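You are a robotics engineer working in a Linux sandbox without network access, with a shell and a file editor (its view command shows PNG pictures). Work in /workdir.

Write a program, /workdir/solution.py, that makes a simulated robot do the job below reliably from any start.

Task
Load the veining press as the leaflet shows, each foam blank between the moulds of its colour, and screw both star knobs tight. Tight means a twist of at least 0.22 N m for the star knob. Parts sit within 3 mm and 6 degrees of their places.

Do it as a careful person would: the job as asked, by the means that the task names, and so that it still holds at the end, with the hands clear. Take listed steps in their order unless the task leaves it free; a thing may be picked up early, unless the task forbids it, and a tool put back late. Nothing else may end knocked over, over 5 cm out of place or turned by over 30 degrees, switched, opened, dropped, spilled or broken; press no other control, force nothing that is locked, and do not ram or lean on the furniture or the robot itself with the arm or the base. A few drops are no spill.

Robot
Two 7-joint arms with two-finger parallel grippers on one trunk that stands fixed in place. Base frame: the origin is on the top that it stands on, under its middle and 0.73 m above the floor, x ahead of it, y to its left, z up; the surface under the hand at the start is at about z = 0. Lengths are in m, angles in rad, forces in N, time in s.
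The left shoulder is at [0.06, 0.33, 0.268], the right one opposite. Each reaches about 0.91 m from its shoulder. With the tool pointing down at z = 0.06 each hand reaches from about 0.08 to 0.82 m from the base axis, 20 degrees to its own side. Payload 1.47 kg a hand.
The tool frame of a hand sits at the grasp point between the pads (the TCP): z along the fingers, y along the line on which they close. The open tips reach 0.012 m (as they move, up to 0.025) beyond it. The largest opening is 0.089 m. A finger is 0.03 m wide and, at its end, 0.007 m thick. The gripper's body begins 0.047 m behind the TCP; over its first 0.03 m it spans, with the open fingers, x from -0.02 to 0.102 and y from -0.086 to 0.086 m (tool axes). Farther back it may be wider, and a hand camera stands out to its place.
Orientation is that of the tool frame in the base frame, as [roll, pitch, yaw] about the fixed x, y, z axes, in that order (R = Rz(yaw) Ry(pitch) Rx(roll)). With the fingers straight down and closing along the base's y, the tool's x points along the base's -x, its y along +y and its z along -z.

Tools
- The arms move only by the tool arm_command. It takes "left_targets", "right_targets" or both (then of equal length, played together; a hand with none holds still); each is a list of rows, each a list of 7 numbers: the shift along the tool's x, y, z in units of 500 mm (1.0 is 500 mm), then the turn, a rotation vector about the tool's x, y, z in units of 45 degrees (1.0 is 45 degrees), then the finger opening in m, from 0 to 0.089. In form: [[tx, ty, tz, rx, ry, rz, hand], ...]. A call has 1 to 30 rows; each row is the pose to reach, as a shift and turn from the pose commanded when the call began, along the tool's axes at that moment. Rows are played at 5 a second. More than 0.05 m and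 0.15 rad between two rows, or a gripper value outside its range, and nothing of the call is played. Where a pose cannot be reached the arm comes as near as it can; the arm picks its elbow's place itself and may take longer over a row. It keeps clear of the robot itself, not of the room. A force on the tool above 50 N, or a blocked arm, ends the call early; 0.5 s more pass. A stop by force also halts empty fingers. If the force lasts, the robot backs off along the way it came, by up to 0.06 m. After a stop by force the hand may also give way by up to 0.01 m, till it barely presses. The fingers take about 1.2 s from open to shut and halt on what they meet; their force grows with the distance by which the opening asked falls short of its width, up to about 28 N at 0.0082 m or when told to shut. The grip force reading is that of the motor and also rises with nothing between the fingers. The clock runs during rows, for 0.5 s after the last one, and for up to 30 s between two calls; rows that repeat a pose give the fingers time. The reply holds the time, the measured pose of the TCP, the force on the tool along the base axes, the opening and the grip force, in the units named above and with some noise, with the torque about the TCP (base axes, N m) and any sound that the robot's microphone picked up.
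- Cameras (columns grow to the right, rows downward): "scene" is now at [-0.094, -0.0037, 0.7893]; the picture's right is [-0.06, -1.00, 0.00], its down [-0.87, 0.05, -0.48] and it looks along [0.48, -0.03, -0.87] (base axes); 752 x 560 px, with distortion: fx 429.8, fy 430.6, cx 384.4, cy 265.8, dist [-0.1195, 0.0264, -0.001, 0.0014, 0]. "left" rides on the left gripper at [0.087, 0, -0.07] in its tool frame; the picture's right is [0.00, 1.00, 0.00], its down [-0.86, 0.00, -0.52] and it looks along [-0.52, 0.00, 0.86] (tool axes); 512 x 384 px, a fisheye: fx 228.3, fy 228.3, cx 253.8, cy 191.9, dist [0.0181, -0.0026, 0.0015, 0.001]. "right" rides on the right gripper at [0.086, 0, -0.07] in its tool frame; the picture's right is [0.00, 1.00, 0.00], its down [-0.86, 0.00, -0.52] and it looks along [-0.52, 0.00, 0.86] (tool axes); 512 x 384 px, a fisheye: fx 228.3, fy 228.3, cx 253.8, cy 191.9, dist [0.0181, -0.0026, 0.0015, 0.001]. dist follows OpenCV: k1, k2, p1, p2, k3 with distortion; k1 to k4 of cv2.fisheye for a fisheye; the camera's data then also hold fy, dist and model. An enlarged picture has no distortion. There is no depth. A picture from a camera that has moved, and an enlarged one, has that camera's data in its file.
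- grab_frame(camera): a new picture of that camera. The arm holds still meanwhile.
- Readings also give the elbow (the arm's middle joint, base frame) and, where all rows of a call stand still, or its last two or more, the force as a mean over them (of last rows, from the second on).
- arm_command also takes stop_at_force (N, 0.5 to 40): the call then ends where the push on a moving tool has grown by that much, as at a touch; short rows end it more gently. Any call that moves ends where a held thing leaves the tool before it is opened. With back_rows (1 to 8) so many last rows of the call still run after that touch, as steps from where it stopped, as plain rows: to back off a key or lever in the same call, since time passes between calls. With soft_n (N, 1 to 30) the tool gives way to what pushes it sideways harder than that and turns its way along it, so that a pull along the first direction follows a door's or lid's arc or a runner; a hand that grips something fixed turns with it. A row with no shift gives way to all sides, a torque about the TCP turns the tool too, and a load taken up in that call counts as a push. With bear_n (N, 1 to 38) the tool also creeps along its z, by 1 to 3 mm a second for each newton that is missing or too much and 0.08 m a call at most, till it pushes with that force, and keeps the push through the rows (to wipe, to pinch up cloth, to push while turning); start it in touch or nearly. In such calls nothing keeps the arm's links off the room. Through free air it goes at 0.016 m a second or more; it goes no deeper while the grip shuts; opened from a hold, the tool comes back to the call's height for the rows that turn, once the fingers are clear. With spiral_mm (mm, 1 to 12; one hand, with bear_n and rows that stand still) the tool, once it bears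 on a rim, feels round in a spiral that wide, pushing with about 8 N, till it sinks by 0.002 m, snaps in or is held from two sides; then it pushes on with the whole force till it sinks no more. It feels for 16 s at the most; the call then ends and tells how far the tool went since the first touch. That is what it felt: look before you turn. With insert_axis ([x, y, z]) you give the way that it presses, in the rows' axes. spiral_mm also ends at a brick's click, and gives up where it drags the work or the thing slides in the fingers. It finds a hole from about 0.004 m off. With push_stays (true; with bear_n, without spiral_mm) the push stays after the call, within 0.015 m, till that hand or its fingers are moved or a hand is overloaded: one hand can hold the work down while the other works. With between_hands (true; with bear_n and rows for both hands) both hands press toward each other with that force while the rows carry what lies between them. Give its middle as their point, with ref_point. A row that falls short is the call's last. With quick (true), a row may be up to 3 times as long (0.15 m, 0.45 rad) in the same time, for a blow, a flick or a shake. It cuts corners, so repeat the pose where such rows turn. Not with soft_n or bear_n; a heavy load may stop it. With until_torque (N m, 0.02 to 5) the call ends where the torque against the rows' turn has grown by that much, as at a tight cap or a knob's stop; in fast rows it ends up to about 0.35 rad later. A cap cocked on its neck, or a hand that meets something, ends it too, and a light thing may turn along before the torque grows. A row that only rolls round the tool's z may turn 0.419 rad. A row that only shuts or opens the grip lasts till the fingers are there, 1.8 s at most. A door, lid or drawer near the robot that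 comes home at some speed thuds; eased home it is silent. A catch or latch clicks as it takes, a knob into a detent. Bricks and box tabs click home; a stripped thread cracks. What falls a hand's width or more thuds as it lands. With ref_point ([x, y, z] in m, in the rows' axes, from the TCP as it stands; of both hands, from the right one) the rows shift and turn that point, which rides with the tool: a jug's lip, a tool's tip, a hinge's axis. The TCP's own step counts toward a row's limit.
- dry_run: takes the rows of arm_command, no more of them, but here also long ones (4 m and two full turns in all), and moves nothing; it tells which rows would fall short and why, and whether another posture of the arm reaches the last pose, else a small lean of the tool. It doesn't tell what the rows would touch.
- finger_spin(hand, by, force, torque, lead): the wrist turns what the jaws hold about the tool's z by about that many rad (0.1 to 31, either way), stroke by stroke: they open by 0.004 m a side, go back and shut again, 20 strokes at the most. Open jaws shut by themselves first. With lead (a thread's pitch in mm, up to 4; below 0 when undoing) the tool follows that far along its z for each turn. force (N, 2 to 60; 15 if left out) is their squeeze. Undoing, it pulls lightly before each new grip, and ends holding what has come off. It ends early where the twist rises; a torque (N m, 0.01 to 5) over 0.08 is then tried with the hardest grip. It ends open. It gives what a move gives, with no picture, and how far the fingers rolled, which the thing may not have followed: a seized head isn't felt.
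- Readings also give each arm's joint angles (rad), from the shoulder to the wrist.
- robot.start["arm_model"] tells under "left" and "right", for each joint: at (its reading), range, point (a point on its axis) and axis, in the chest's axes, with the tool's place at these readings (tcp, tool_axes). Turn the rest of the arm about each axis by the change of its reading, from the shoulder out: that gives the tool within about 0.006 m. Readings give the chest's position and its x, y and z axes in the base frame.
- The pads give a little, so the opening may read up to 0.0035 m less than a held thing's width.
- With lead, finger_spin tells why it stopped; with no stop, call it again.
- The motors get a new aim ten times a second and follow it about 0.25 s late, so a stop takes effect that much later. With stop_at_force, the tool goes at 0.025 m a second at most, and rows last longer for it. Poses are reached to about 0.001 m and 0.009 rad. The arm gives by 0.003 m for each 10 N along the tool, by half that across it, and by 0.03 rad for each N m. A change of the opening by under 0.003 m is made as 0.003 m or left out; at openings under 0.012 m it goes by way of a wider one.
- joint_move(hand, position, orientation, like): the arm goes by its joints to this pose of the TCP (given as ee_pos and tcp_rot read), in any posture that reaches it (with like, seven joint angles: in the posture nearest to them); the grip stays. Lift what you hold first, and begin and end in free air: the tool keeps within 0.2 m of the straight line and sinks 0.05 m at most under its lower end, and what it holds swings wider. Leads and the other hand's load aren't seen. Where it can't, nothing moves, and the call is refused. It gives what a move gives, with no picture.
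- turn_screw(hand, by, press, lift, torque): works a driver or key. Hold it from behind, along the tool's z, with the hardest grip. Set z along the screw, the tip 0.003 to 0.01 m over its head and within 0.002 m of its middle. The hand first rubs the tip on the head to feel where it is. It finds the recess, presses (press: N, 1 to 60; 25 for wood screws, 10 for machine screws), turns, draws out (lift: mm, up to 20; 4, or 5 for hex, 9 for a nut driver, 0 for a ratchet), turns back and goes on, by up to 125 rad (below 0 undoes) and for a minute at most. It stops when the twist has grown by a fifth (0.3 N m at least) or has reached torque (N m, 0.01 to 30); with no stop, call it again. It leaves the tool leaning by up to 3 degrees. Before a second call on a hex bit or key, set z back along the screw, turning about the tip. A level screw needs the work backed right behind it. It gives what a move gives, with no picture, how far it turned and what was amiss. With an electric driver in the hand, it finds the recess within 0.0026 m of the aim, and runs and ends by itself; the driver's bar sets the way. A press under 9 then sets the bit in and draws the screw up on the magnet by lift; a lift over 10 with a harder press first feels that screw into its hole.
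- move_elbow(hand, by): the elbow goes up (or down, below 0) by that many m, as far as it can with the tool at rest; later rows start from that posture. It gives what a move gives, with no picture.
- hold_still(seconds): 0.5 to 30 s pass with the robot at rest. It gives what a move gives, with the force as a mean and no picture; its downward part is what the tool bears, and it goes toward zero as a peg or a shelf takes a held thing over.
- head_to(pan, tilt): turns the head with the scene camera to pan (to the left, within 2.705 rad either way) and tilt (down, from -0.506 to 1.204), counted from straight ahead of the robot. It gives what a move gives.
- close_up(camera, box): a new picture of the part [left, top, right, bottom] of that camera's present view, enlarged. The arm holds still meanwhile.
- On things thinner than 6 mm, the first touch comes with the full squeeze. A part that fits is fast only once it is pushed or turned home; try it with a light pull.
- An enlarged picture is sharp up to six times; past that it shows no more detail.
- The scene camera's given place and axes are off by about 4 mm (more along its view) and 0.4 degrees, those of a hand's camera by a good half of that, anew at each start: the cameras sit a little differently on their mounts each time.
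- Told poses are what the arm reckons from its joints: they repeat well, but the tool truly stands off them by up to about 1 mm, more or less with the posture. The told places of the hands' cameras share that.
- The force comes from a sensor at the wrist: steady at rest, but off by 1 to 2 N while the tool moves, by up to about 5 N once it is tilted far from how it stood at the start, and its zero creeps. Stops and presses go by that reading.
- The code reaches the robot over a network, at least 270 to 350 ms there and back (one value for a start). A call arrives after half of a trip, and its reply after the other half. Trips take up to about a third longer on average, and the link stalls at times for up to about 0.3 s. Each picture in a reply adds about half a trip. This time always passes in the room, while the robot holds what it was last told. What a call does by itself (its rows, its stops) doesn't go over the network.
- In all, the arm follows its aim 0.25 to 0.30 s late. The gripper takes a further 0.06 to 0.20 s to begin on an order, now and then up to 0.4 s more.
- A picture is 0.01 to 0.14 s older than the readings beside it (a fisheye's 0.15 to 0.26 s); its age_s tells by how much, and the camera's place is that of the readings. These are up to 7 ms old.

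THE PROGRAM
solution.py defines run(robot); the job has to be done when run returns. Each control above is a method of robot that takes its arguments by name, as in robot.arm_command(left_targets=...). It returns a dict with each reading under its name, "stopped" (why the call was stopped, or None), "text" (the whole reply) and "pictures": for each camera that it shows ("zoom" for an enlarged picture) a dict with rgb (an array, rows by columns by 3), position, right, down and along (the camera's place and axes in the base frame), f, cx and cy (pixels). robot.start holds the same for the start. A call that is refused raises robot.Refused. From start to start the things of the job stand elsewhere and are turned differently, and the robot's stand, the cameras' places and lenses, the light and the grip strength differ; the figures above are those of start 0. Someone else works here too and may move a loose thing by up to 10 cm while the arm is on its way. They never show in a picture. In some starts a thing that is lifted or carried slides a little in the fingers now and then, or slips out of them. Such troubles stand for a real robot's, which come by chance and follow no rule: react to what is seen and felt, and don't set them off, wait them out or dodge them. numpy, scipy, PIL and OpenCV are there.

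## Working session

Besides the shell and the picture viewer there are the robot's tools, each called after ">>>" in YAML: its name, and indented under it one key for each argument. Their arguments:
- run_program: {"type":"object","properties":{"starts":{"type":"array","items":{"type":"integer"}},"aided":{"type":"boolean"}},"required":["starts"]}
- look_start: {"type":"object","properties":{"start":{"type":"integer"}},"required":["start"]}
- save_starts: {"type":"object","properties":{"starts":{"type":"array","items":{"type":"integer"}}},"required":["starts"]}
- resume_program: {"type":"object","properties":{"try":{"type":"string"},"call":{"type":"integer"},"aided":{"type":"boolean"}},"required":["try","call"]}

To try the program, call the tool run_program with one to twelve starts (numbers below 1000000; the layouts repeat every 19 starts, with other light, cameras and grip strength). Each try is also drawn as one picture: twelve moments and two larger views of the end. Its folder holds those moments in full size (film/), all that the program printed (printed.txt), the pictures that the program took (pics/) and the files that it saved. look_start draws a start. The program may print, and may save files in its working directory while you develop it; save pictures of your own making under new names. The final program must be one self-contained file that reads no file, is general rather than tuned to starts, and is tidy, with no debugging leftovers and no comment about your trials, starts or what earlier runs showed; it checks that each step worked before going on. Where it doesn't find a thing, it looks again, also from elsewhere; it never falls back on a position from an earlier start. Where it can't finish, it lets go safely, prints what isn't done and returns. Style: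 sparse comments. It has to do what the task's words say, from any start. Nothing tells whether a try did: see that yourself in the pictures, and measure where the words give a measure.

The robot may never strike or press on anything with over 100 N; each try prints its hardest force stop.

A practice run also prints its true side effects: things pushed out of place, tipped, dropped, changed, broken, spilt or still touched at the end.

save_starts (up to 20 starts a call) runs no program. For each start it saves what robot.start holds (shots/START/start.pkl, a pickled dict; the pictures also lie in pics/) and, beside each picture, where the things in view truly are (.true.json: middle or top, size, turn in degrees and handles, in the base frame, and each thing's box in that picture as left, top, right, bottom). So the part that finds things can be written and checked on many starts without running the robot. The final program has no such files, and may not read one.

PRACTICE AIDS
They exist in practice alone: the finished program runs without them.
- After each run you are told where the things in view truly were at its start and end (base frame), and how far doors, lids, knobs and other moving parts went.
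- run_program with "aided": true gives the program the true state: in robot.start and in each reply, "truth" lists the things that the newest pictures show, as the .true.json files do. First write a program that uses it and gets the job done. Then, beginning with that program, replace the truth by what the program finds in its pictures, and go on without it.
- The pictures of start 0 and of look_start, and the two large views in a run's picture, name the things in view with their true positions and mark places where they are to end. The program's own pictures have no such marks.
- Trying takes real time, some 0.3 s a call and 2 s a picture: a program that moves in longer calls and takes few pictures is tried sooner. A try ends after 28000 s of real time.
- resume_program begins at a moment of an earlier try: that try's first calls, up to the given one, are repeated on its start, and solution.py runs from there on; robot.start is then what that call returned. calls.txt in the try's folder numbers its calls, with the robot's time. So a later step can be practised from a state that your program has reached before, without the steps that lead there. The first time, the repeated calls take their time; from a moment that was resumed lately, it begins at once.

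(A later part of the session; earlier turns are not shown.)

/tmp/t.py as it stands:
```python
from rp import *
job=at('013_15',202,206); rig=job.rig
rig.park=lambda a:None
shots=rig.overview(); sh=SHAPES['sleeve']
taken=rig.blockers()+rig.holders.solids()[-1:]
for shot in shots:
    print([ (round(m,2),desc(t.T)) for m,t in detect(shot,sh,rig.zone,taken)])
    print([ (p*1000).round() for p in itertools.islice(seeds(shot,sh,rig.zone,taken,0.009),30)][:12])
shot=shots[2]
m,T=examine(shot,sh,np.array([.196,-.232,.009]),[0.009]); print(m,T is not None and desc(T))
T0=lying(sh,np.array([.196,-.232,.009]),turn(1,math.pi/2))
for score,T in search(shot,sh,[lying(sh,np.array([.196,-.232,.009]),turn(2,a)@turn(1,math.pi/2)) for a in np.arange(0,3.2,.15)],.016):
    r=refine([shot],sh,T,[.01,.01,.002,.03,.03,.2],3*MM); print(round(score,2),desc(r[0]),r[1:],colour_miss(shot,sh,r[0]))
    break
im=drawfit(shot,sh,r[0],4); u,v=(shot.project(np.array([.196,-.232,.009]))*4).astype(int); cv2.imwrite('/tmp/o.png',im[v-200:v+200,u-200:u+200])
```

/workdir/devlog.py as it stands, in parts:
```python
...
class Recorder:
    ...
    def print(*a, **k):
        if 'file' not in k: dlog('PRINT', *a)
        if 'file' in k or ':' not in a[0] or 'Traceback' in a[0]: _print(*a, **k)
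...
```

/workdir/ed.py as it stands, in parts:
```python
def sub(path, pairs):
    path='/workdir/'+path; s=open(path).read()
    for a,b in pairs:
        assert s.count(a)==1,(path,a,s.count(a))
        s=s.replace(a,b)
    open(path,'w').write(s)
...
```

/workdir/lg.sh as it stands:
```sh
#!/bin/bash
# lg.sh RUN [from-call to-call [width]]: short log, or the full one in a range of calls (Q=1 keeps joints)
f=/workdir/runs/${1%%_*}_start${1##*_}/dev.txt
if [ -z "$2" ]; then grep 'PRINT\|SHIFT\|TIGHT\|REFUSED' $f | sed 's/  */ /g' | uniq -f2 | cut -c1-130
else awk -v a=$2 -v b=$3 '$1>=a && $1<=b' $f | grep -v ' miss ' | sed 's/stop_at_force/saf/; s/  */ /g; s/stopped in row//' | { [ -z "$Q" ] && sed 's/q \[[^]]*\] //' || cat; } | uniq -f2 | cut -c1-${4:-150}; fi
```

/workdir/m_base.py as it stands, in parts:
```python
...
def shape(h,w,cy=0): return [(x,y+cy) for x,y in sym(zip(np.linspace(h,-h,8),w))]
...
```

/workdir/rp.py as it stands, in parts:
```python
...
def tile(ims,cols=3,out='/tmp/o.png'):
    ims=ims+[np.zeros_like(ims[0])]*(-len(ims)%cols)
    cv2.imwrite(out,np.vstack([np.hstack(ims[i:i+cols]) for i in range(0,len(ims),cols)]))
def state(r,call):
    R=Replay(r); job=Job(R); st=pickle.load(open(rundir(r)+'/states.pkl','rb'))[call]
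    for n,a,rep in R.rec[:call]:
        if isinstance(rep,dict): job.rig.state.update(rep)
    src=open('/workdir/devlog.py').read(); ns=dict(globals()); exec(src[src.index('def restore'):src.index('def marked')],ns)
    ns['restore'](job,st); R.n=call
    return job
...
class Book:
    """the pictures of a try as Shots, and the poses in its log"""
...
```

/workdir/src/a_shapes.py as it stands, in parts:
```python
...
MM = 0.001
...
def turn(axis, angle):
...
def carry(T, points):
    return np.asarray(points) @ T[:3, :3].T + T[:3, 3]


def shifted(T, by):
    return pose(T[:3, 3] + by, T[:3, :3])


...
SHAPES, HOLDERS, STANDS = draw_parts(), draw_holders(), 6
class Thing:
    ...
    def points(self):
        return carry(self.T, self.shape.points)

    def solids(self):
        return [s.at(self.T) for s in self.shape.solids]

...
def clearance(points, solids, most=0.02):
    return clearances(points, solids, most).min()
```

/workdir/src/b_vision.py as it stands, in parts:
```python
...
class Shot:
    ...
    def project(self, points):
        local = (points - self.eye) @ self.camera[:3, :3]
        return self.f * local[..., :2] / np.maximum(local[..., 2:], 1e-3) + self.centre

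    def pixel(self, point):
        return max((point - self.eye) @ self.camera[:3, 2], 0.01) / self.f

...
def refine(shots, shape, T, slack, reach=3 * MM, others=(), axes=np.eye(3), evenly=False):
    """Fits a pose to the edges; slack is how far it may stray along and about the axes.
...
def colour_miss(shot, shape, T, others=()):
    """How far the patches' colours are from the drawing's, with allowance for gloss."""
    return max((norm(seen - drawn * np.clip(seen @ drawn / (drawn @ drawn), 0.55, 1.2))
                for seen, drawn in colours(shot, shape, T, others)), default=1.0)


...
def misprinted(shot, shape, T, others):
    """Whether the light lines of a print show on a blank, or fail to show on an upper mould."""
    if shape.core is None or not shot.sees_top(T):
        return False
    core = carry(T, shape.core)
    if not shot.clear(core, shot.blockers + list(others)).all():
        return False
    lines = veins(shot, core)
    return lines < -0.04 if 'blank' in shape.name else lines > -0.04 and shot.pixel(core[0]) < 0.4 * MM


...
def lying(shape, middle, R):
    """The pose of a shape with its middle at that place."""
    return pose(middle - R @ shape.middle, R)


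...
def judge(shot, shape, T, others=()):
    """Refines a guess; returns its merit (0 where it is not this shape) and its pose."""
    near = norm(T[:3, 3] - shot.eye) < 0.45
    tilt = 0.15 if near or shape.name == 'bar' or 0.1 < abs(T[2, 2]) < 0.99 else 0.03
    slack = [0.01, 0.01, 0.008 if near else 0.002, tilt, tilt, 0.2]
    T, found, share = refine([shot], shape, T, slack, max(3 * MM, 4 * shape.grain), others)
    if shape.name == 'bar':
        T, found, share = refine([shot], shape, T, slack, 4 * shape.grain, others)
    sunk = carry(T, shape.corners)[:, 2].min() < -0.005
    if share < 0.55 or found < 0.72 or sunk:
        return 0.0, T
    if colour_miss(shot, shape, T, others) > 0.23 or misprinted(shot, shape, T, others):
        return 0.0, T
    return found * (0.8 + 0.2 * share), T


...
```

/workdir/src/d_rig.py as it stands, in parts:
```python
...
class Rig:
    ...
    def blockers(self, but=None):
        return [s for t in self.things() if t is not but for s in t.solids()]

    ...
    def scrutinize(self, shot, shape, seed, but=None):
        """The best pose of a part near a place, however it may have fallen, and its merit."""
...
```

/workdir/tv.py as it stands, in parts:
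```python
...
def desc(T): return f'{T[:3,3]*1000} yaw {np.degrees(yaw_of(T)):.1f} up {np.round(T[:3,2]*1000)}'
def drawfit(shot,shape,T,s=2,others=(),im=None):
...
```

```bash
cd /workdir && cat devlog.py x2.py mkresume.py t.py
```

```text
# ---- development logging
import pickle, time, traceback, functools, base64
np.set_printoptions(precision=2, suppress=True, linewidth=200)
LOG = open('dev.txt', 'w')
REC = []
NOW = [0, 0.0]
def dlog(*a):
    print(f'{NOW[0]:4d} {NOW[1]:6.1f}', *a, file=LOG, flush=True)
def dsc(T): return f'{T[:3,3]*1000} r{spin_of(T[:3,:3])*1000}'
def wrapm(cls, name, after):
    f = getattr(cls, name)
    @functools.wraps(f)
    def g(self, *a, **k):
        r = f(self, *a, **k)
        try: after(self, r, *a, **k)
        except Exception as e: dlog('logerr', name, repr(e))
        return r
    setattr(cls, name, g)
class Recorder:
    def __init__(s, robot): s.robot = robot; s.start = robot.start; s.Refused = robot.Refused
    def __getattr__(s, name):
        def f(**k):
            NOW[0] += 1
            try: r = getattr(s.robot, name)(**k)
            except s.Refused as e:
                REC.append((name, k, str(e))); dlog('REFUSED', name, e); raise
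            NOW[1] = r.get('time_s', NOW[1])
            REC.append((name, k, {**r, 'pictures': {c: {a: b for a, b in p.items() if a != 'rgb'} for c, p in r.get('pictures', {}).items()}}))
            if name != 'close_up':
                for h in ('left', 'right'):
                    if k.get('hand') == h or h + '_targets' in k:
                        o = {a: b for a, b in k.items() if a not in ('hand', 'position', 'orientation', 'like') and 'targets' not in a}
                        dlog('  .', name[:5], h[0], len(k.get(h + '_targets', [])) or '', o or '', np.array(r[h + '_ee_pos']) * 1000, 'q', np.array(r[h + '_joint angles']), 'F', r[h + '_wrist_force'], 'Mz', r[h + '_moment'][2], 'w', r[h + '_gripper_width'], r[h + '_finger_force'], (r['stopped'] or '')[:110])
            return r
        return f
wrapm(Rig, 'gather', lambda s, r, *a, **k: dlog('gather', a[1:] if len(a) > 1 and len(a[1]) < 5 else '', 'missing', [n for n in PARTS if s.missing(n) > 0]))
wrapm(Rig, 'survey', lambda s, r: [dlog('thing', t.shape.name, dsc(t.T)) for t in [s.board] + s.things()] + [dlog('casts', s.casts, 'scene', s.scene_correction[:3, 3] * 1000)])
wrapm(Rig, 'calibrate', lambda s, r, arm: dlog('calib', arm.name, r.x * 1000, 'med', np.percentile(abs(r.fun), (50, 90)), dsc(s.base.T)))
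wrapm(Rig, 'inspect', lambda s, r, arm, t: dlog('inspect', t.shape.name, r, dsc(t.T)))
wrapm(Rig, 'measure_base', lambda s, r, *a, **k: dlog('base', dsc(s.base.T)))
wrapm(Handler, 'pick', lambda s, p, *a, **k: dlog('picked', p.thing.shape.name, p.arm.name, 'cost', round(p.cost, 2), 'lean', round(lean(p.thing.T @ p.grasp.T), 2), 'open', round(p.opening, 4), 'hold', dsc(p.arm.held.T)))
wrapm(Handler, 'measure_hold', lambda s, r, arm: dlog('hold', round(r, 2), dsc(inverse(pose(R=DOWN)) @ arm.held.T)))
wrapm(Job, 'view_seat', lambda s, r, arm, seat: dlog('SEAT', seat.name, None if r is None else dsc(inverse(s.seat_pose(seat)) @ r)))
wrapm(Handler, 'shift', lambda s, r, t: dlog('SHIFT', t.shape.name, r))
wrapm(Handler, 'drag', lambda s, r, t: dlog('SHIFT drag', t.shape.name, r))
wrapm(Rig, 'scrutinize', lambda s, r, shot, shape, *a: dlog('scrutinize', shape.name, round(r[0], 2), r[1] is not None and dsc(r[1])))
wrapm(Job, 'measure_knob', lambda s, r, arm, seat: dlog('knob', dsc(s.rig.seated[seat].T)))
wrapm(Job, 'tighten', lambda s, r, arm, idle: dlog('TIGHT', r, idle, arm.reading('moment')))
_veins = veins
def veins(*a):
    v = _veins(*a); dlog('veins', round(v, 4)); return v
wrapm(Arm, 'move', lambda s, r, T, **k: dlog('    miss', (s.tool[:3, 3] - T[:3, 3]) * 1000, spin_of(s.tool[:3, :3] @ T[:3, :3].T) * 1000))
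STATES = {}
def dump(job):
    r = job.rig; seats = job.seats
    tt = lambda t: (t.shape.name, t.T.copy()) if t else None
    STATES[NOW[0]] = dict(board=tt(r.board), base=tt(r.base), loose=[tt(t) for t in r.loose], seated={seats.index(s): tt(t) for s, t in r.seated.items()},
        casts=dict(r.casts), scene=r.scene_correction, arms={n: (a.correction, a.aim, a.opening, tt(a.held), a.held_width, a.parked) for n, a in r.arms.items()})
def restore(job, st):
    r = job.rig; seats = job.seats
    tt = lambda t: Thing(SHAPES[t[0]], t[1]) if t else None
    r.board, r.base, r.loose = tt(st['board']), tt(st['base']), [tt(t) for t in st['loose']]
    r.seated = {seats[i]: tt(t) for i, t in st['seated'].items()}
    r.casts, r.scene_correction = st['casts'], st['scene']; r.surveyed = True
    for n, a in r.arms.items():
        a.correction, a.aim, a.opening, h, a.held_width = st['arms'][n][:5]; a.held = tt(h)
        y = r.board.T[1, 3]
        a.parked = st['arms'][n][5] if len(st['arms'][n]) > 5 else a.posture(downward((0.37, y - a.side * 0.42, 0.3), math.pi - a.side * 0.3))[0]
def marked(cls, name):
    f = getattr(cls, name)
    def g(self, *a, **k):
        dump(self); dlog('MARK', name, *[getattr(x, 'name', '') for x in a]); return f(self, *a, **k)
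    setattr(cls, name, g)
for _n in ('fill', 'screw', 'regroup'):
    if hasattr(Job, _n): marked(Job, _n)
RESUME = None
_init = Job.__init__
def init(self, robot):
    if RESUME:
        start, st, call = pickle.loads(base64.b64decode(RESUME[min(RESUME, key=lambda k: norm(np.array(k) - np.append(robot.start['left_ee_pos'], robot.start['right_ee_pos'])))]))
        for p in start['pictures'].values(): p['rgb'] = np.zeros(p['rgb'], np.uint8)
        now = robot.start; robot.start = start; NOW[0] = call
    _init(self, robot)
    if RESUME:
        self.rig.state.update(now); restore(self, st)
    JOBS.append(self)
JOBS = []
Job.__init__ = init
_work = Job.work
def work(self):
    try: _work(self)
    except Trouble: raise
    except Exception: _print(traceback.format_exc()[-1200:]); raise
Job.work = work
_print = print
_run = run
def run(robot):
    global print
    def print(*a, **k):
        if 'file' not in k: dlog('PRINT', *a)
        if 'file' in k or ':' not in a[0] or 'Traceback' in a[0]: _print(*a, **k)
    t0 = time.process_time()
    try: _run(Recorder(robot))
    except Exception:
        print(traceback.format_exc()[-1500:])
    finally:
        if JOBS: dump(JOBS[0])
        pickle.dump((JOBS[0].rig.robot.start, REC), open('rec.pkl', 'wb')); pickle.dump(STATES, open('states.pkl', 'wb'))
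        _print('calls', NOW[0], 'time', NOW[1], 'cpu', round(time.process_time() - t0))
_insert = Job.insert
DROP = dict(rng=None, names=None)
def insert(self, arm, seat, goal):
    if DROP['rng'] is None:
        DROP['rng'] = rng = np.random.default_rng(int(np.asarray(self.rig.robot.start['pictures']['scene']['rgb']).sum()) + 1)
        DROP['names'] = list(rng.choice(13, 4, replace=False))
    rng, k = DROP['rng'], self.seats.index(seat)
    if k in DROP['names']:
        DROP['names'].remove(k)
        T = self.above(arm, goal @ inverse(arm.held.T)); s = min(1.0, rng.uniform(0.35, 1.2))
        q = arm.joints + s * (arm.posture(T)[0] - arm.joints); p, R, _ = links(arm.side, q[None])
        V = pose(p[0], spin(np.append(rng.normal(0, 0.1, 2), 0)) @ R[0]); V = shifted(V, max(0, self.above(arm, V)[2, 3] - V[2, 3]) * UP)
        way = (T - arm.aim)[:3, 3] * (1, 1, 0); way *= 0.02 * (1.1 - s) / (norm(way) + 1e-6)
        try: arm.travel(V, q)
        except Trouble as t:
            if not arm.held: raise
        dlog('SHIFT DROP', seat.name, round(s, 2), (carry(inverse(self.rig.base.T), arm.tool[:3, 3]) * 1000).round())
        arm.opening = arm.held_width + 0.008
        arm.play([arm.row(shifted(arm.aim, way * n)) for n in (1, 2, 3)], shifted(arm.aim, 3 * way))
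        arm.check_hold()
    _insert(self, arm, seat, goal)
Job.insert = insert
"""mkresume.py TRY:STATECALL[:CALL] ... ; the state is picked by the robot's time at the resumed call"""
import sys,pickle,base64,glob
out={}
for arg in sys.argv[1:]:
    r,*cs=arg.split(':'); d='runs/'+r.replace('_','_start'); call=int(cs[-1])
    start,rec=pickle.load(open(d+'/rec.pkl','rb')); st=pickle.load(open(d+'/states.pkl','rb'))[int(cs[0])]
    start=dict(start); start['pictures']={c:{**p,'rgb':getattr(p['rgb'],'shape',p['rgb'])} for c,p in start['pictures'].items()}
    done=[x[2] for x in rec[:call] if isinstance(x[2],dict)]; key=next(x['left_ee_pos']+x['right_ee_pos'] for x in done[::-1] if 'left_ee_pos' in x)
    out[tuple(key)]=base64.b64encode(pickle.dumps((start,st,call),2)).decode(); print(r,'resume at call',len(done))
open('resume.py','w').write('RESUME = '+repr(out)+'\n')
from rp import *
for d in sorted(glob.glob('runs/016*')+glob.glob('runs/019*')+glob.glob('runs/026*')):
    S=pickle.load(open(d+'/states.pkl','rb')); s=S[min(S)]
    E=inverse(s['base'][1])@s['board'][1]
    print(d[5:8]+'_'+d[14:],f'{E[0,3]*1000-40:.0f},{E[1,3]*1000:.0f},{yaw_of(E)*400:.0f}',end=' | ')
b=Book('026_67'); c=min(b.files); s=b.shot(c); T=b.last['board'][1]
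cv2.imwrite('/tmp/o.png',drawfit(s,SHAPES['board'],T,1))
```

```bash
cd /workdir && export OMP_NUM_THREADS=1 OPENBLAS_NUM_THREADS=1; python t.py
```

```text
016_19 2,-1,0 | 016_20 2,-0,2 | 016_22 3,0,-4 | 016_25 -3,1,3 | 016_26 0,1,2 | 016_27 2,-1,-3 | 016_28 1,0,0 | 016_29 -3,3,4 | 016_32 -2,1,3 | 016_34 5,-3,-2 | 016_36 2,3,-2 | 016_37 -0,1,-0 | 019_38 -0,2,0 | 019_40 -2,3,-1 | 019_42 -1,0,2 | 019_43 -2,4,1 | 019_44 5,6,-2 | 019_46 -3,4,3 | 019_49 0,0,2 | 019_50 -0,0,1 | 019_52 2,-0,2 | 019_54 -4,5,0 | 026_57 -1,1,-1 | 026_58 -1,3,2 | 026_59 3,-1,1 | 026_60 -1,-1,0 | 026_61 1,1,-0 | 026_62 4,-1,-1 | 026_63 -1,3,3 | 026_64 -1,3,-2 | 026_65 -5,4,3 | 026_66 2,-1,2 | 026_67 3,-9,-0 | 026_68 -1,2,1 | 
```

View /tmp/o.png

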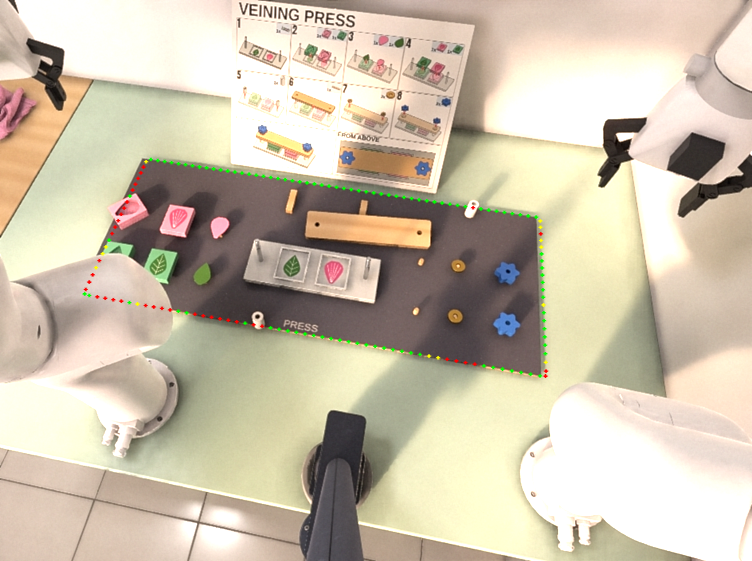

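```bash
cd /workdir && ./lg.sh 026_62 | head -20; grep -n 'inspect\|scrutinize' runs/026_start62/dev.txt | sed 's/  */ /g' | awk -F: '{print $2}' | awk '$1>85' | head -30 | cut -c1-120; echo; ./lg.sh 026_65 | head -14;  grep 'inspect\|scrutinize' runs/026_start65/dev.txt | sed 's/  */ /g' | awk '$1>130' | head -24 | cut -c1-120
```

```text
 87 163.7 PRINT placing the leaf blank: the leaf blank slipped out
 104 195.0 PRINT placing the leaf blank: the fingers missed the leaf blank
 278 495.3 PRINT Gave up placing the leaf blank
 280 500.8 PRINT Not done: placing the leaf blank, placing the petal blank, placing the upper leaf mould, placing the upper petal 
 93 171.7 scrutinize leaf blank 0.94 [286.29 89.42 46.22] r[-257.45 245.09 -13.91]
 97 179.0 scrutinize leaf blank 0.76 [288.97 87.7 42.36] r[-73.51 -28.91 6.53]
 97 179.0 inspect leaf blank True [288.97 87.7 42.36] r[-73.51 -28.91 6.53]
 100 184.1 scrutinize leaf blank 0.77 [290.52 88.14 49.85] r[-331.71 834.68 99.39]
 100 184.1 inspect leaf blank True [290.57 88.03 51.21] r[ 32.05 -75.35 3.69]
 110 203.8 inspect leaf blank True [291.78 87.33 53.24] r[125.5 -64.85 3.42]
 120 221.7 inspect leaf blank True [274.71 87.4 51.43] r[78.87 67.38 10.85]
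 133 243.2 inspect leaf blank True [275.35 87.57 52.08] r[64.32 62.38 9.11]
 143 261.4 inspect leaf blank True [290.43 87.05 51.79] r[129.7 -55.53 3.72]
 153 279.2 inspect leaf blank True [291.87 86.29 53.56] r[167.62 -58.07 1.64]
 163 296.8 inspect leaf blank True [291.3 86.26 51.74] r[163.07 -45.46 1.56]
 173 314.5 scrutinize leaf blank 0.77 [292.86 87.31 47.81] r[-395.86 977.62 285. ]
 173 314.5 inspect leaf blank True [292.59 85.91 51.94] r[171.89 -39.89 1.66]
 186 336.5 inspect leaf blank True [290.83 85.97 55.1 ] r[184.36 -70.1 -2.08]
 195 353.1 inspect leaf blank True [274.5 86.81 52.01] r[83.3 69.87 13.86]
 204 366.8 inspect leaf blank True [274.19 87.64 51. ] r[72.75 60.54 14.93]
 214 384.8 inspect leaf blank True [290.75 87.13 54.28] r[146.68 -71.62 2.56]
 223 401.8 inspect leaf blank True [275.3 87.17 51.86] r[72.55 64.73 10.73]
 236 423.1 inspect leaf blank True [274.68 87.78 50.96] r[71.61 61.25 12.23]
 245 436.5 inspect leaf blank True [276.58 87.4 53.55] r[60.18 70.09 5.92]
 255 454.9 inspect leaf blank True [290.98 86.95 52.21] r[142.96 -57.41 3.38]
 264 472.2 inspect leaf blank True [275.32 86.68 53.54] r[84.86 83.02 6.72]
 273 485.5 inspect leaf blank True [275.7 87.05 53.93] r[80.56 75.07 5.69]

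 106 193.5 SHIFT petal blank False
 106 193.5 SHIFT bar False
 119 233.2 SHIFT drag petal blank True
 130 258.6 PRINT placing the petal blank: the petal blank slipped out
 142 282.6 PRINT placing the petal blank: the fingers missed the petal blank
 301 571.0 PRINT Gave up placing the petal blank
 303 576.1 PRINT Not done: placing the petal blank, placing the upper leaf mould, placing the upper petal mould, placing the sleev
 133 264.6 scrutinize petal blank 0.95 [289.53 66.6 46.97] r[ 16.35 -24.37 -2.96]
 138 273.4 inspect petal blank True [290.54 63.43 48.24] r[ 3.48 -38.52 2.07]
 148 291.9 inspect petal blank True [291.83 62.02 46.47] r[ -3.58 -36.82 0.79]
 160 312.2 inspect petal blank True [277.46 63.38 48.3 ] r[-1.93 43.21 2.57]
 169 330.9 inspect petal blank True [278.69 61.98 47.63] r[ 1.84 38.66 0.78]
 178 348.2 inspect petal blank True [290.08 63.18 47.59] r[ -1.51 -38. 1.46]
 187 364.6 inspect petal blank True [292.01 61.87 46.85] r[ -2.45 -37.11 0.55]
 196 380.6 inspect petal blank True [291.11 63.01 46.75] r[ -1.47 -39.06 1.34]
 209 401.2 inspect petal blank True [277.28 63.13 48.44] r[-1.79 45.44 2.09]
 217 413.9 inspect petal blank True [276.32 63.14 47.45] r[-0.89 41.36 2.32]
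 227 433.4 inspect petal blank True [291.31 61.54 48.53] r[ -2.24 -36.26 0.56]
 238 454.0 inspect petal blank True [289.72 63.05 49.74] r[ 1.13 -38.41 2.22]
 248 472.8 inspect petal blank True [279.1 62.21 47.08] r[ 0.58 36.21 1.41]
 260 492.0 inspect petal blank True [291.63 61.53 48.1 ] r[ -5.93 -35.94 0.07]
 270 510.6 inspect petal blank True [290.58 63.22 47.81] r[ 3.89 -38.26 2.25]
 278 526.6 inspect petal blank True [278.05 63.19 49.73] r[-3.87 39.8 2.49]
 287 541.2 inspect petal blank True [277.37 62.91 48.44] r[-1.81 42.05 1.73]
 296 559.5 inspect petal blank True [278.78 61.83 45.95] r[ 1.59 38.66 1.19]
```

```bash
cd /workdir && export OMP_NUM_THREADS=1 OPENBLAS_NUM_THREADS=1; cat > t.py <<'E'
from rp import *
ims=[]
for r,cs in (('026_62',(97,120,133)),('026_65',(133,138,160))):
    b=Book(r)
    for c in cs:
        ims.append(cv2.resize(cv2.imread(b.files[c]),(380,380),interpolation=cv2.INTER_AREA))
tile(ims,3)
E
python t.py
```

```text
(no output)
```

View /tmp/o.png

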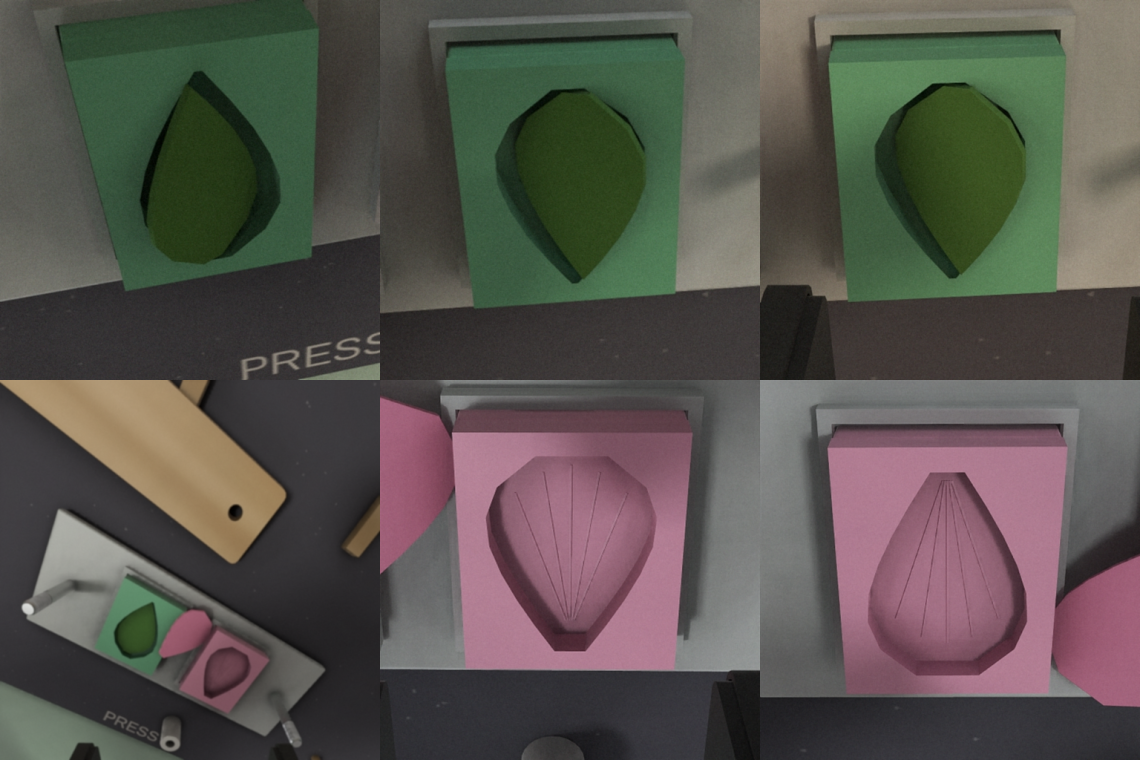

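```bash
cd /workdir && for d in runs/01[0-8]* runs/026*; do [ -f $d/dev.txt ] && grep -H 'PRINT.*slipped' $d/dev.txt | sed 's/runs\///; s/\/dev.txt: */ /; s/_start/_/; s/  */ /g; s/PRINT.*: the//; s/ slipped out//' | cut -d' ' -f1,2,4-; done | tr '\n' '|'; echo; for r in 026_62:87 026_65:130; do c=${r##*:}; ./lg.sh ${r%%:*} $((c-9)) $c 170; done
```

```text
012_0 218  bar|013_12 238  bar|013_14 62  lower petal mould|013_14 72  lower petal mould|013_14 327  knob|013_16 74  lower petal mould|013_17 84  leaf blank|013_6 112  petal blank|016_20 204  sleeve|016_25 273  washer|016_25 284  washer|016_25 295  washer|016_27 183  upper petal mould|016_27 194  upper petal mould|016_32 238  bar|016_36 60  lower petal mould|016_37 36  lower leaf mould|018_17 159  upper leaf mould|018_17 339  knob|026_62 87  leaf blank|026_65 130  petal blank|026_68 65  lower petal mould|
 78 144.0 . joint l [369.7 470. 299.9] F [0.2, -0.2, -0.4] Mz 0.0 w 0.0653 0.1 
 79 147.5 . joint r [234.4 242.6 123.7] F [0.3, 0.0, 0.0] Mz 0.0 w 0.089 0.1 
 80 150.3 . arm_c r 1 [234. 243.5 123.7] F [0.3, 0.0, 0.4] Mz 0.0 w 0.0381 0.0 
 81 150.3 veins -0.4092
 81 150.3 veins 0.0067
 81 150.3 gather missing []
 82 150.3 veins 0.0022
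 82 150.3 inspect leaf blank True [237.55 240.88 16.01] r[ 0. 0. -2.14]
 83 152.8 . arm_c r 1 [230. 242.2 121.9] F [0.6, 0.1, 0.2] Mz 0.0 w 0.0381 0.0 
 84 157.7 . arm_c r 8 {'saf': 5} [230.6 241.2 39. ] F [0.1, 0.1, 0.2] Mz -0.01 w 0.0381 0.1 
 85 159.2 . arm_c r 1 [230.6 241.3 39.2] F [0.1, 0.0, 0.4] Mz 0.0 w 0.0288 10.8 
 86 161.6 . arm_c r 7 [231.4 241.4 137.4] F [0.2, 0.1, 0.0] Mz 0.0 w 0.0288 10.2 
 86 161.6 picked leaf blank right cost 1.53 lean 0.0 open 0.038 hold [ 7.02 0.28 23.17] r[-3136. -0.23 4.7 ]
 87 163.7 . joint r [274.8 93. 136.7] F [0.3, 0.1, 0.2] Mz 0.0 w 0.024 0.2 stopped (right hand): the held thing left the tool; the commanded pose is now the measured one
 87 163.7 PRINT placing the leaf blank: the leaf blank slipped out
 87 163.7 MARK regroup 
 87 163.7 MARK fill leaf blank
 121 239.3 . arm_c r 1 [349.2 263.3 143.7] F [-0.4, 0.4, 0.0] Mz -0.02 w 0.042 0.0 
 122 239.3 veins -0.2872
 122 239.3 veins 0.0008
 122 239.3 gather missing ['bar']
 123 239.3 veins 0.0008
 123 239.3 inspect petal blank True [341.47 281.42 15.96] r[ 441.34 203.71 -823.38]
 124 243.8 . arm_c r 1 [342.7 257. 129.3] F [0.0, 0.3, 0.2] Mz -0.01 w 0.042 0.1 
 125 247.4 . arm_c r 4 {'saf': 5} [342.2 257.1 61.9] F [-0.5, 0.4, -0.2] Mz -0.03 w 0.042 0.1 
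 126 250.7 . arm_c r 8 {'saf': 3} [348.3 261.4 37.7] F [-0.2, 0.2, 0.7] Mz -0.01 w 0.042 0.2  8 (right hand): the force on the tool changed by as much as was asked; the c
 127 251.8 . arm_c r 1 [348.2 261.2 37.7] F [-0.2, -0.1, 1.2] Mz 0.0 w 0.042 0.2 
 128 254.3 . arm_c r 4 [347.8 260.7 38.6] F [0.2, 0.4, 0.3] Mz -0.02 w 0.032 8.8 
 129 256.6 . arm_c r 7 [347.8 260.2 143.9] F [0.0, 0.7, 0.1] Mz -0.02 w 0.032 8.9 
 129 256.6 picked petal blank right cost 9.51 lean 0.31 open 0.042 hold [21.91 0.74 22.39] r[ -2.7 -2698.34 -4.14]
 130 258.6 . joint r [309.2 109.5 149.4] F [-0.7, 0.7, 0.0] Mz -0.03 w 0.0268 0.1 stopped (right hand): the held thing left the tool; the commanded pose is now the measur
 130 258.6 PRINT placing the petal blank: the petal blank slipped out
 130 258.6 MARK regroup 
 130 258.6 MARK fill petal blank
```

```bash
cd /workdir && cp -r src src_v3 && cat ed.py && cat > t.py <<'E'
from rp import *
import time
def stereo(shots, shape, starts, others):
    fits=[]
    for shot,T in starts:
        ray=carry(T,shape.middle)-shot.eye
        for k in (0,-1,1,-2,2,-3,3):
            fits.append(refine(shots,shape,shifted(T,ray*0.025*k),[0.005]*3+[0.25]*3,4*MM,others))
    return max(fits,key=lambda f:f[1])
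for r,mark,name,pairs in (('026_62',87,'leaf blank',((97,120),(97,100),(110,120),(100,133))),('026_65',130,'petal blank',((133,138),(138,160)))):
    b=Book(r); job=state(r,mark); rig=job.rig; shape=SHAPES[name]
    seed=np.array([.283,.087,.036]) if '62' in r else np.array([.29,.1,.033])
    print(r,desc(rig.base.T))
    for p in pairs:
        t0=time.time(); shots=[b.shot(c) for c in p]; st=[]
        for s in shots:
            m,T=rig.scrutinize(s,shape,seed)
            print('  ',round(m,2),T is not None and desc(T))
            if m>0.5: st.append((s,T))
        t1=time.time()
        if st:
            T,f,sh=stereo(shots,shape,st,rig.blockers()); print(p,round(f,2),round(sh,2),desc(T),round(t1-t0,1),round(time.time()-t1,1))
E
python - <<'E'
from ed import *
sub('src/b_vision.py','''    """Whether the light lines of a print show on a blank, or fail to show on an upper mould."""''','''    """Whether the lines of a print or a cavity show on a blank, or those of its print fail to on an upper mould."""''')
sub('src/b_vision.py',"return lines < -0.04 if 'blank'","return abs(lines) > 0.04 if 'blank'")
sub('src/b_vision.py','''    sunk = carry(T, shape.corners)[:, 2].min() < -0.005
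    if share < 0.55 or found < 0.72 or sunk:
''','''    points = carry(T, shape.points)
    sunk = points[:, 2].min() < -0.005
    afloat = 'blank' in shape.name and points[:, 2].min() > 0.024 and clearance(points, others) > 0.005
    if share < 0.55 or found < 0.72 or sunk or afloat:
''')
E
export OMP_NUM_THREADS=1 OPENBLAS_NUM_THREADS=1; python t.py
```

```text
def sub(path, pairs):
    path='/workdir/'+path; s=open(path).read()
    for a,b in pairs:
        assert s.count(a)==1,(path,a,s.count(a))
        s=s.replace(a,b)
    open(path,'w').write(s)
def between(path,a,b,new):
    path='/workdir/'+path; s=open(path).read(); assert s.count(a)==1,a
    i=s.index(a); j=s.index(b,i+1) if b else len(s)
    open(path,'w').write(s[:i]+new+s[j:])
026_62 [282.48  50.87   6.1 ] yaw -0.1 up [   0.    0. 1000.]
   0.73 [292.48  88.95  48.38] yaw 1.3 up [  41. -178.  983.]
   0.85 [276.03  87.75  48.83] yaw -0.7 up [  14. -284.  959.]
(97, 120) 0.62 1.0 [282.22  88.92  38.42] yaw -2.1 up [-68. -52. 996.] 4.0 0.5
   0.73 [292.48  88.95  48.38] yaw 1.3 up [  41. -178.  983.]
   0.77 [290.5   88.14  49.81] yaw -3.6 up [709. 327. 625.]
(97, 100) 0.64 0.96 [290.45  87.97  49.9 ] yaw -3.5 up [704. 290. 648.] 4.4 0.5
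   0.78 [282.99  89.65  35.48] yaw 4.8 up [746. 409. 525.]
   0.85 [276.03  87.75  48.83] yaw -0.7 up [  14. -284.  959.]
(110, 120) 0.71 1.0 [282.75  89.3   37.33] yaw -1.3 up [ -90. -125.  988.] 5.2 0.4
   0.77 [290.5   88.14  49.81] yaw -3.6 up [709. 327. 625.]
   0.79 [282.67  90.04  36.89] yaw -6.1 up [-834.  305.  459.]
(100, 133) 0.59 0.16 [291.87  91.08  22.58] yaw -7.3 up [-842.  216.  494.] 4.5 0.5
026_65 [282.99 100.29   5.88] yaw -0.1 up [   0.    0. 1000.]
   0.68 [297.58 104.59  35.47] yaw -20.8 up [347. 800. 490.]
   0.0 False
(133, 138) 0.61 0.57 [293.91 101.5   20.14] yaw -19.3 up [333. 713. 617.] 2.6 0.1
   0.0 False
   0.0 FalseTraceback (most recent call last):
  File "<stdin>", line 2, in <module>
TypeError: sub() takes 2 positional arguments but 3 were given
```

```bash
cd /workdir && python - <<'E'
from ed import *
sub('src/b_vision.py',[('''    """Whether the light lines of a print show on a blank, or fail to show on an upper mould."""''','''    """Whether the lines of a print or a cavity show on a blank, or those of its print fail to on an upper mould."""'''),
("return lines < -0.04 if 'blank'","return abs(lines) > 0.04 if 'blank'"),
('''    sunk = carry(T, shape.corners)[:, 2].min() < -0.005
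    if share < 0.55 or found < 0.72 or sunk:
''','''    points = carry(T, shape.points)
    sunk = points[:, 2].min() < -0.005
    afloat = 'blank' in shape.name and points[:, 2].min() > 0.024 and clearance(points, others) > 0.005
    if share < 0.55 or found < 0.72 or sunk or afloat:
''')])
E
ls runs/026_start62 | head -20; cat > t.py <<'E'
from rp import *
ims=[]
for r,mark,name,cs in (('026_62',87,'leaf blank',(97,110,120)),('026_65',130,'petal blank',(133,137,159))):
    b=Book(r); job=state(r,mark); rig=job.rig; shape=SHAPES[name]
    seed=np.array([.283,.087,.034]) if '62' in r else np.array([.296,.105,.033])
    shots=[b.shot(c) for c in cs]; fits=[]
    for roll in (-0.6,-0.4,-0.2,0,0.2,0.4,0.6):
        for yaw in ((0,) if '62' in r else (-0.3,0,0.3,2.84,3.14,3.44)):
          for dy in (-0.002,0.002):
            fits.append(refine(shots,shape,lying(shape,seed+(0,dy,0),turn(0,roll)@turn(2,yaw)),[0.005]*3+[0.25]*3,4*MM,[s for s in rig.base.solids()]))
    T,f,sh=max(fits,key=lambda f:f[1]); print(f,sh,desc(T))
    for s in shots:
        print('  ',[round(x,2) for x in refine([s],shape,T,[1e-4]*6,MM,rig.blockers())[1:]],round(judge(s,shape,T,rig.blockers())[0],2),colour_miss(s,shape,T,rig.blockers()))
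        im=drawfit(s,shape,T,2); u=(s.project(carry(T,shape.middle))*2).astype(int); h=int(0.034/s.pixel(T[:3,3])*2)
        im=cv2.copyMakeBorder(im,h,h,h,h,0)[u[1]:u[1]+2*h,u[0]:u[0]+2*h]
        ims.append(cv2.resize(im,(400,400),interpolation=cv2.INTER_AREA))
tile(ims,3)
E
export OMP_NUM_THREADS=1 OPENBLAS_NUM_THREADS=1; python t.py
```

```text
calls.txt
dev.txt
film
film.png
pics
printed.txt
rec.pkl
solution.py
states.pkl
0.7744235232487845 1.0 [282.87  90.15  35.31] yaw 0.3 up [ -11. -317.  948.]
   [np.float64(0.44), np.float64(0.59)] 0.0 0.03933859877780772
   [np.float64(0.85), np.float64(0.67)] 0.8 0.02875039192127314
   [np.float64(0.94), np.float64(0.58)] 0.88 0.018845886056358143
0.7382115690563414 1.0 [295.42 106.21  32.64] yaw -23.7 up [   3. -482.  876.]
   [np.float64(0.39), np.float64(1.0)] 0.88 0.017718390304557106
   [np.float64(0.93), np.float64(0.95)] 0.92 0.010704536450475094
   [np.float64(0.96), np.float64(0.93)] 0.94 0.011684225696386283
```

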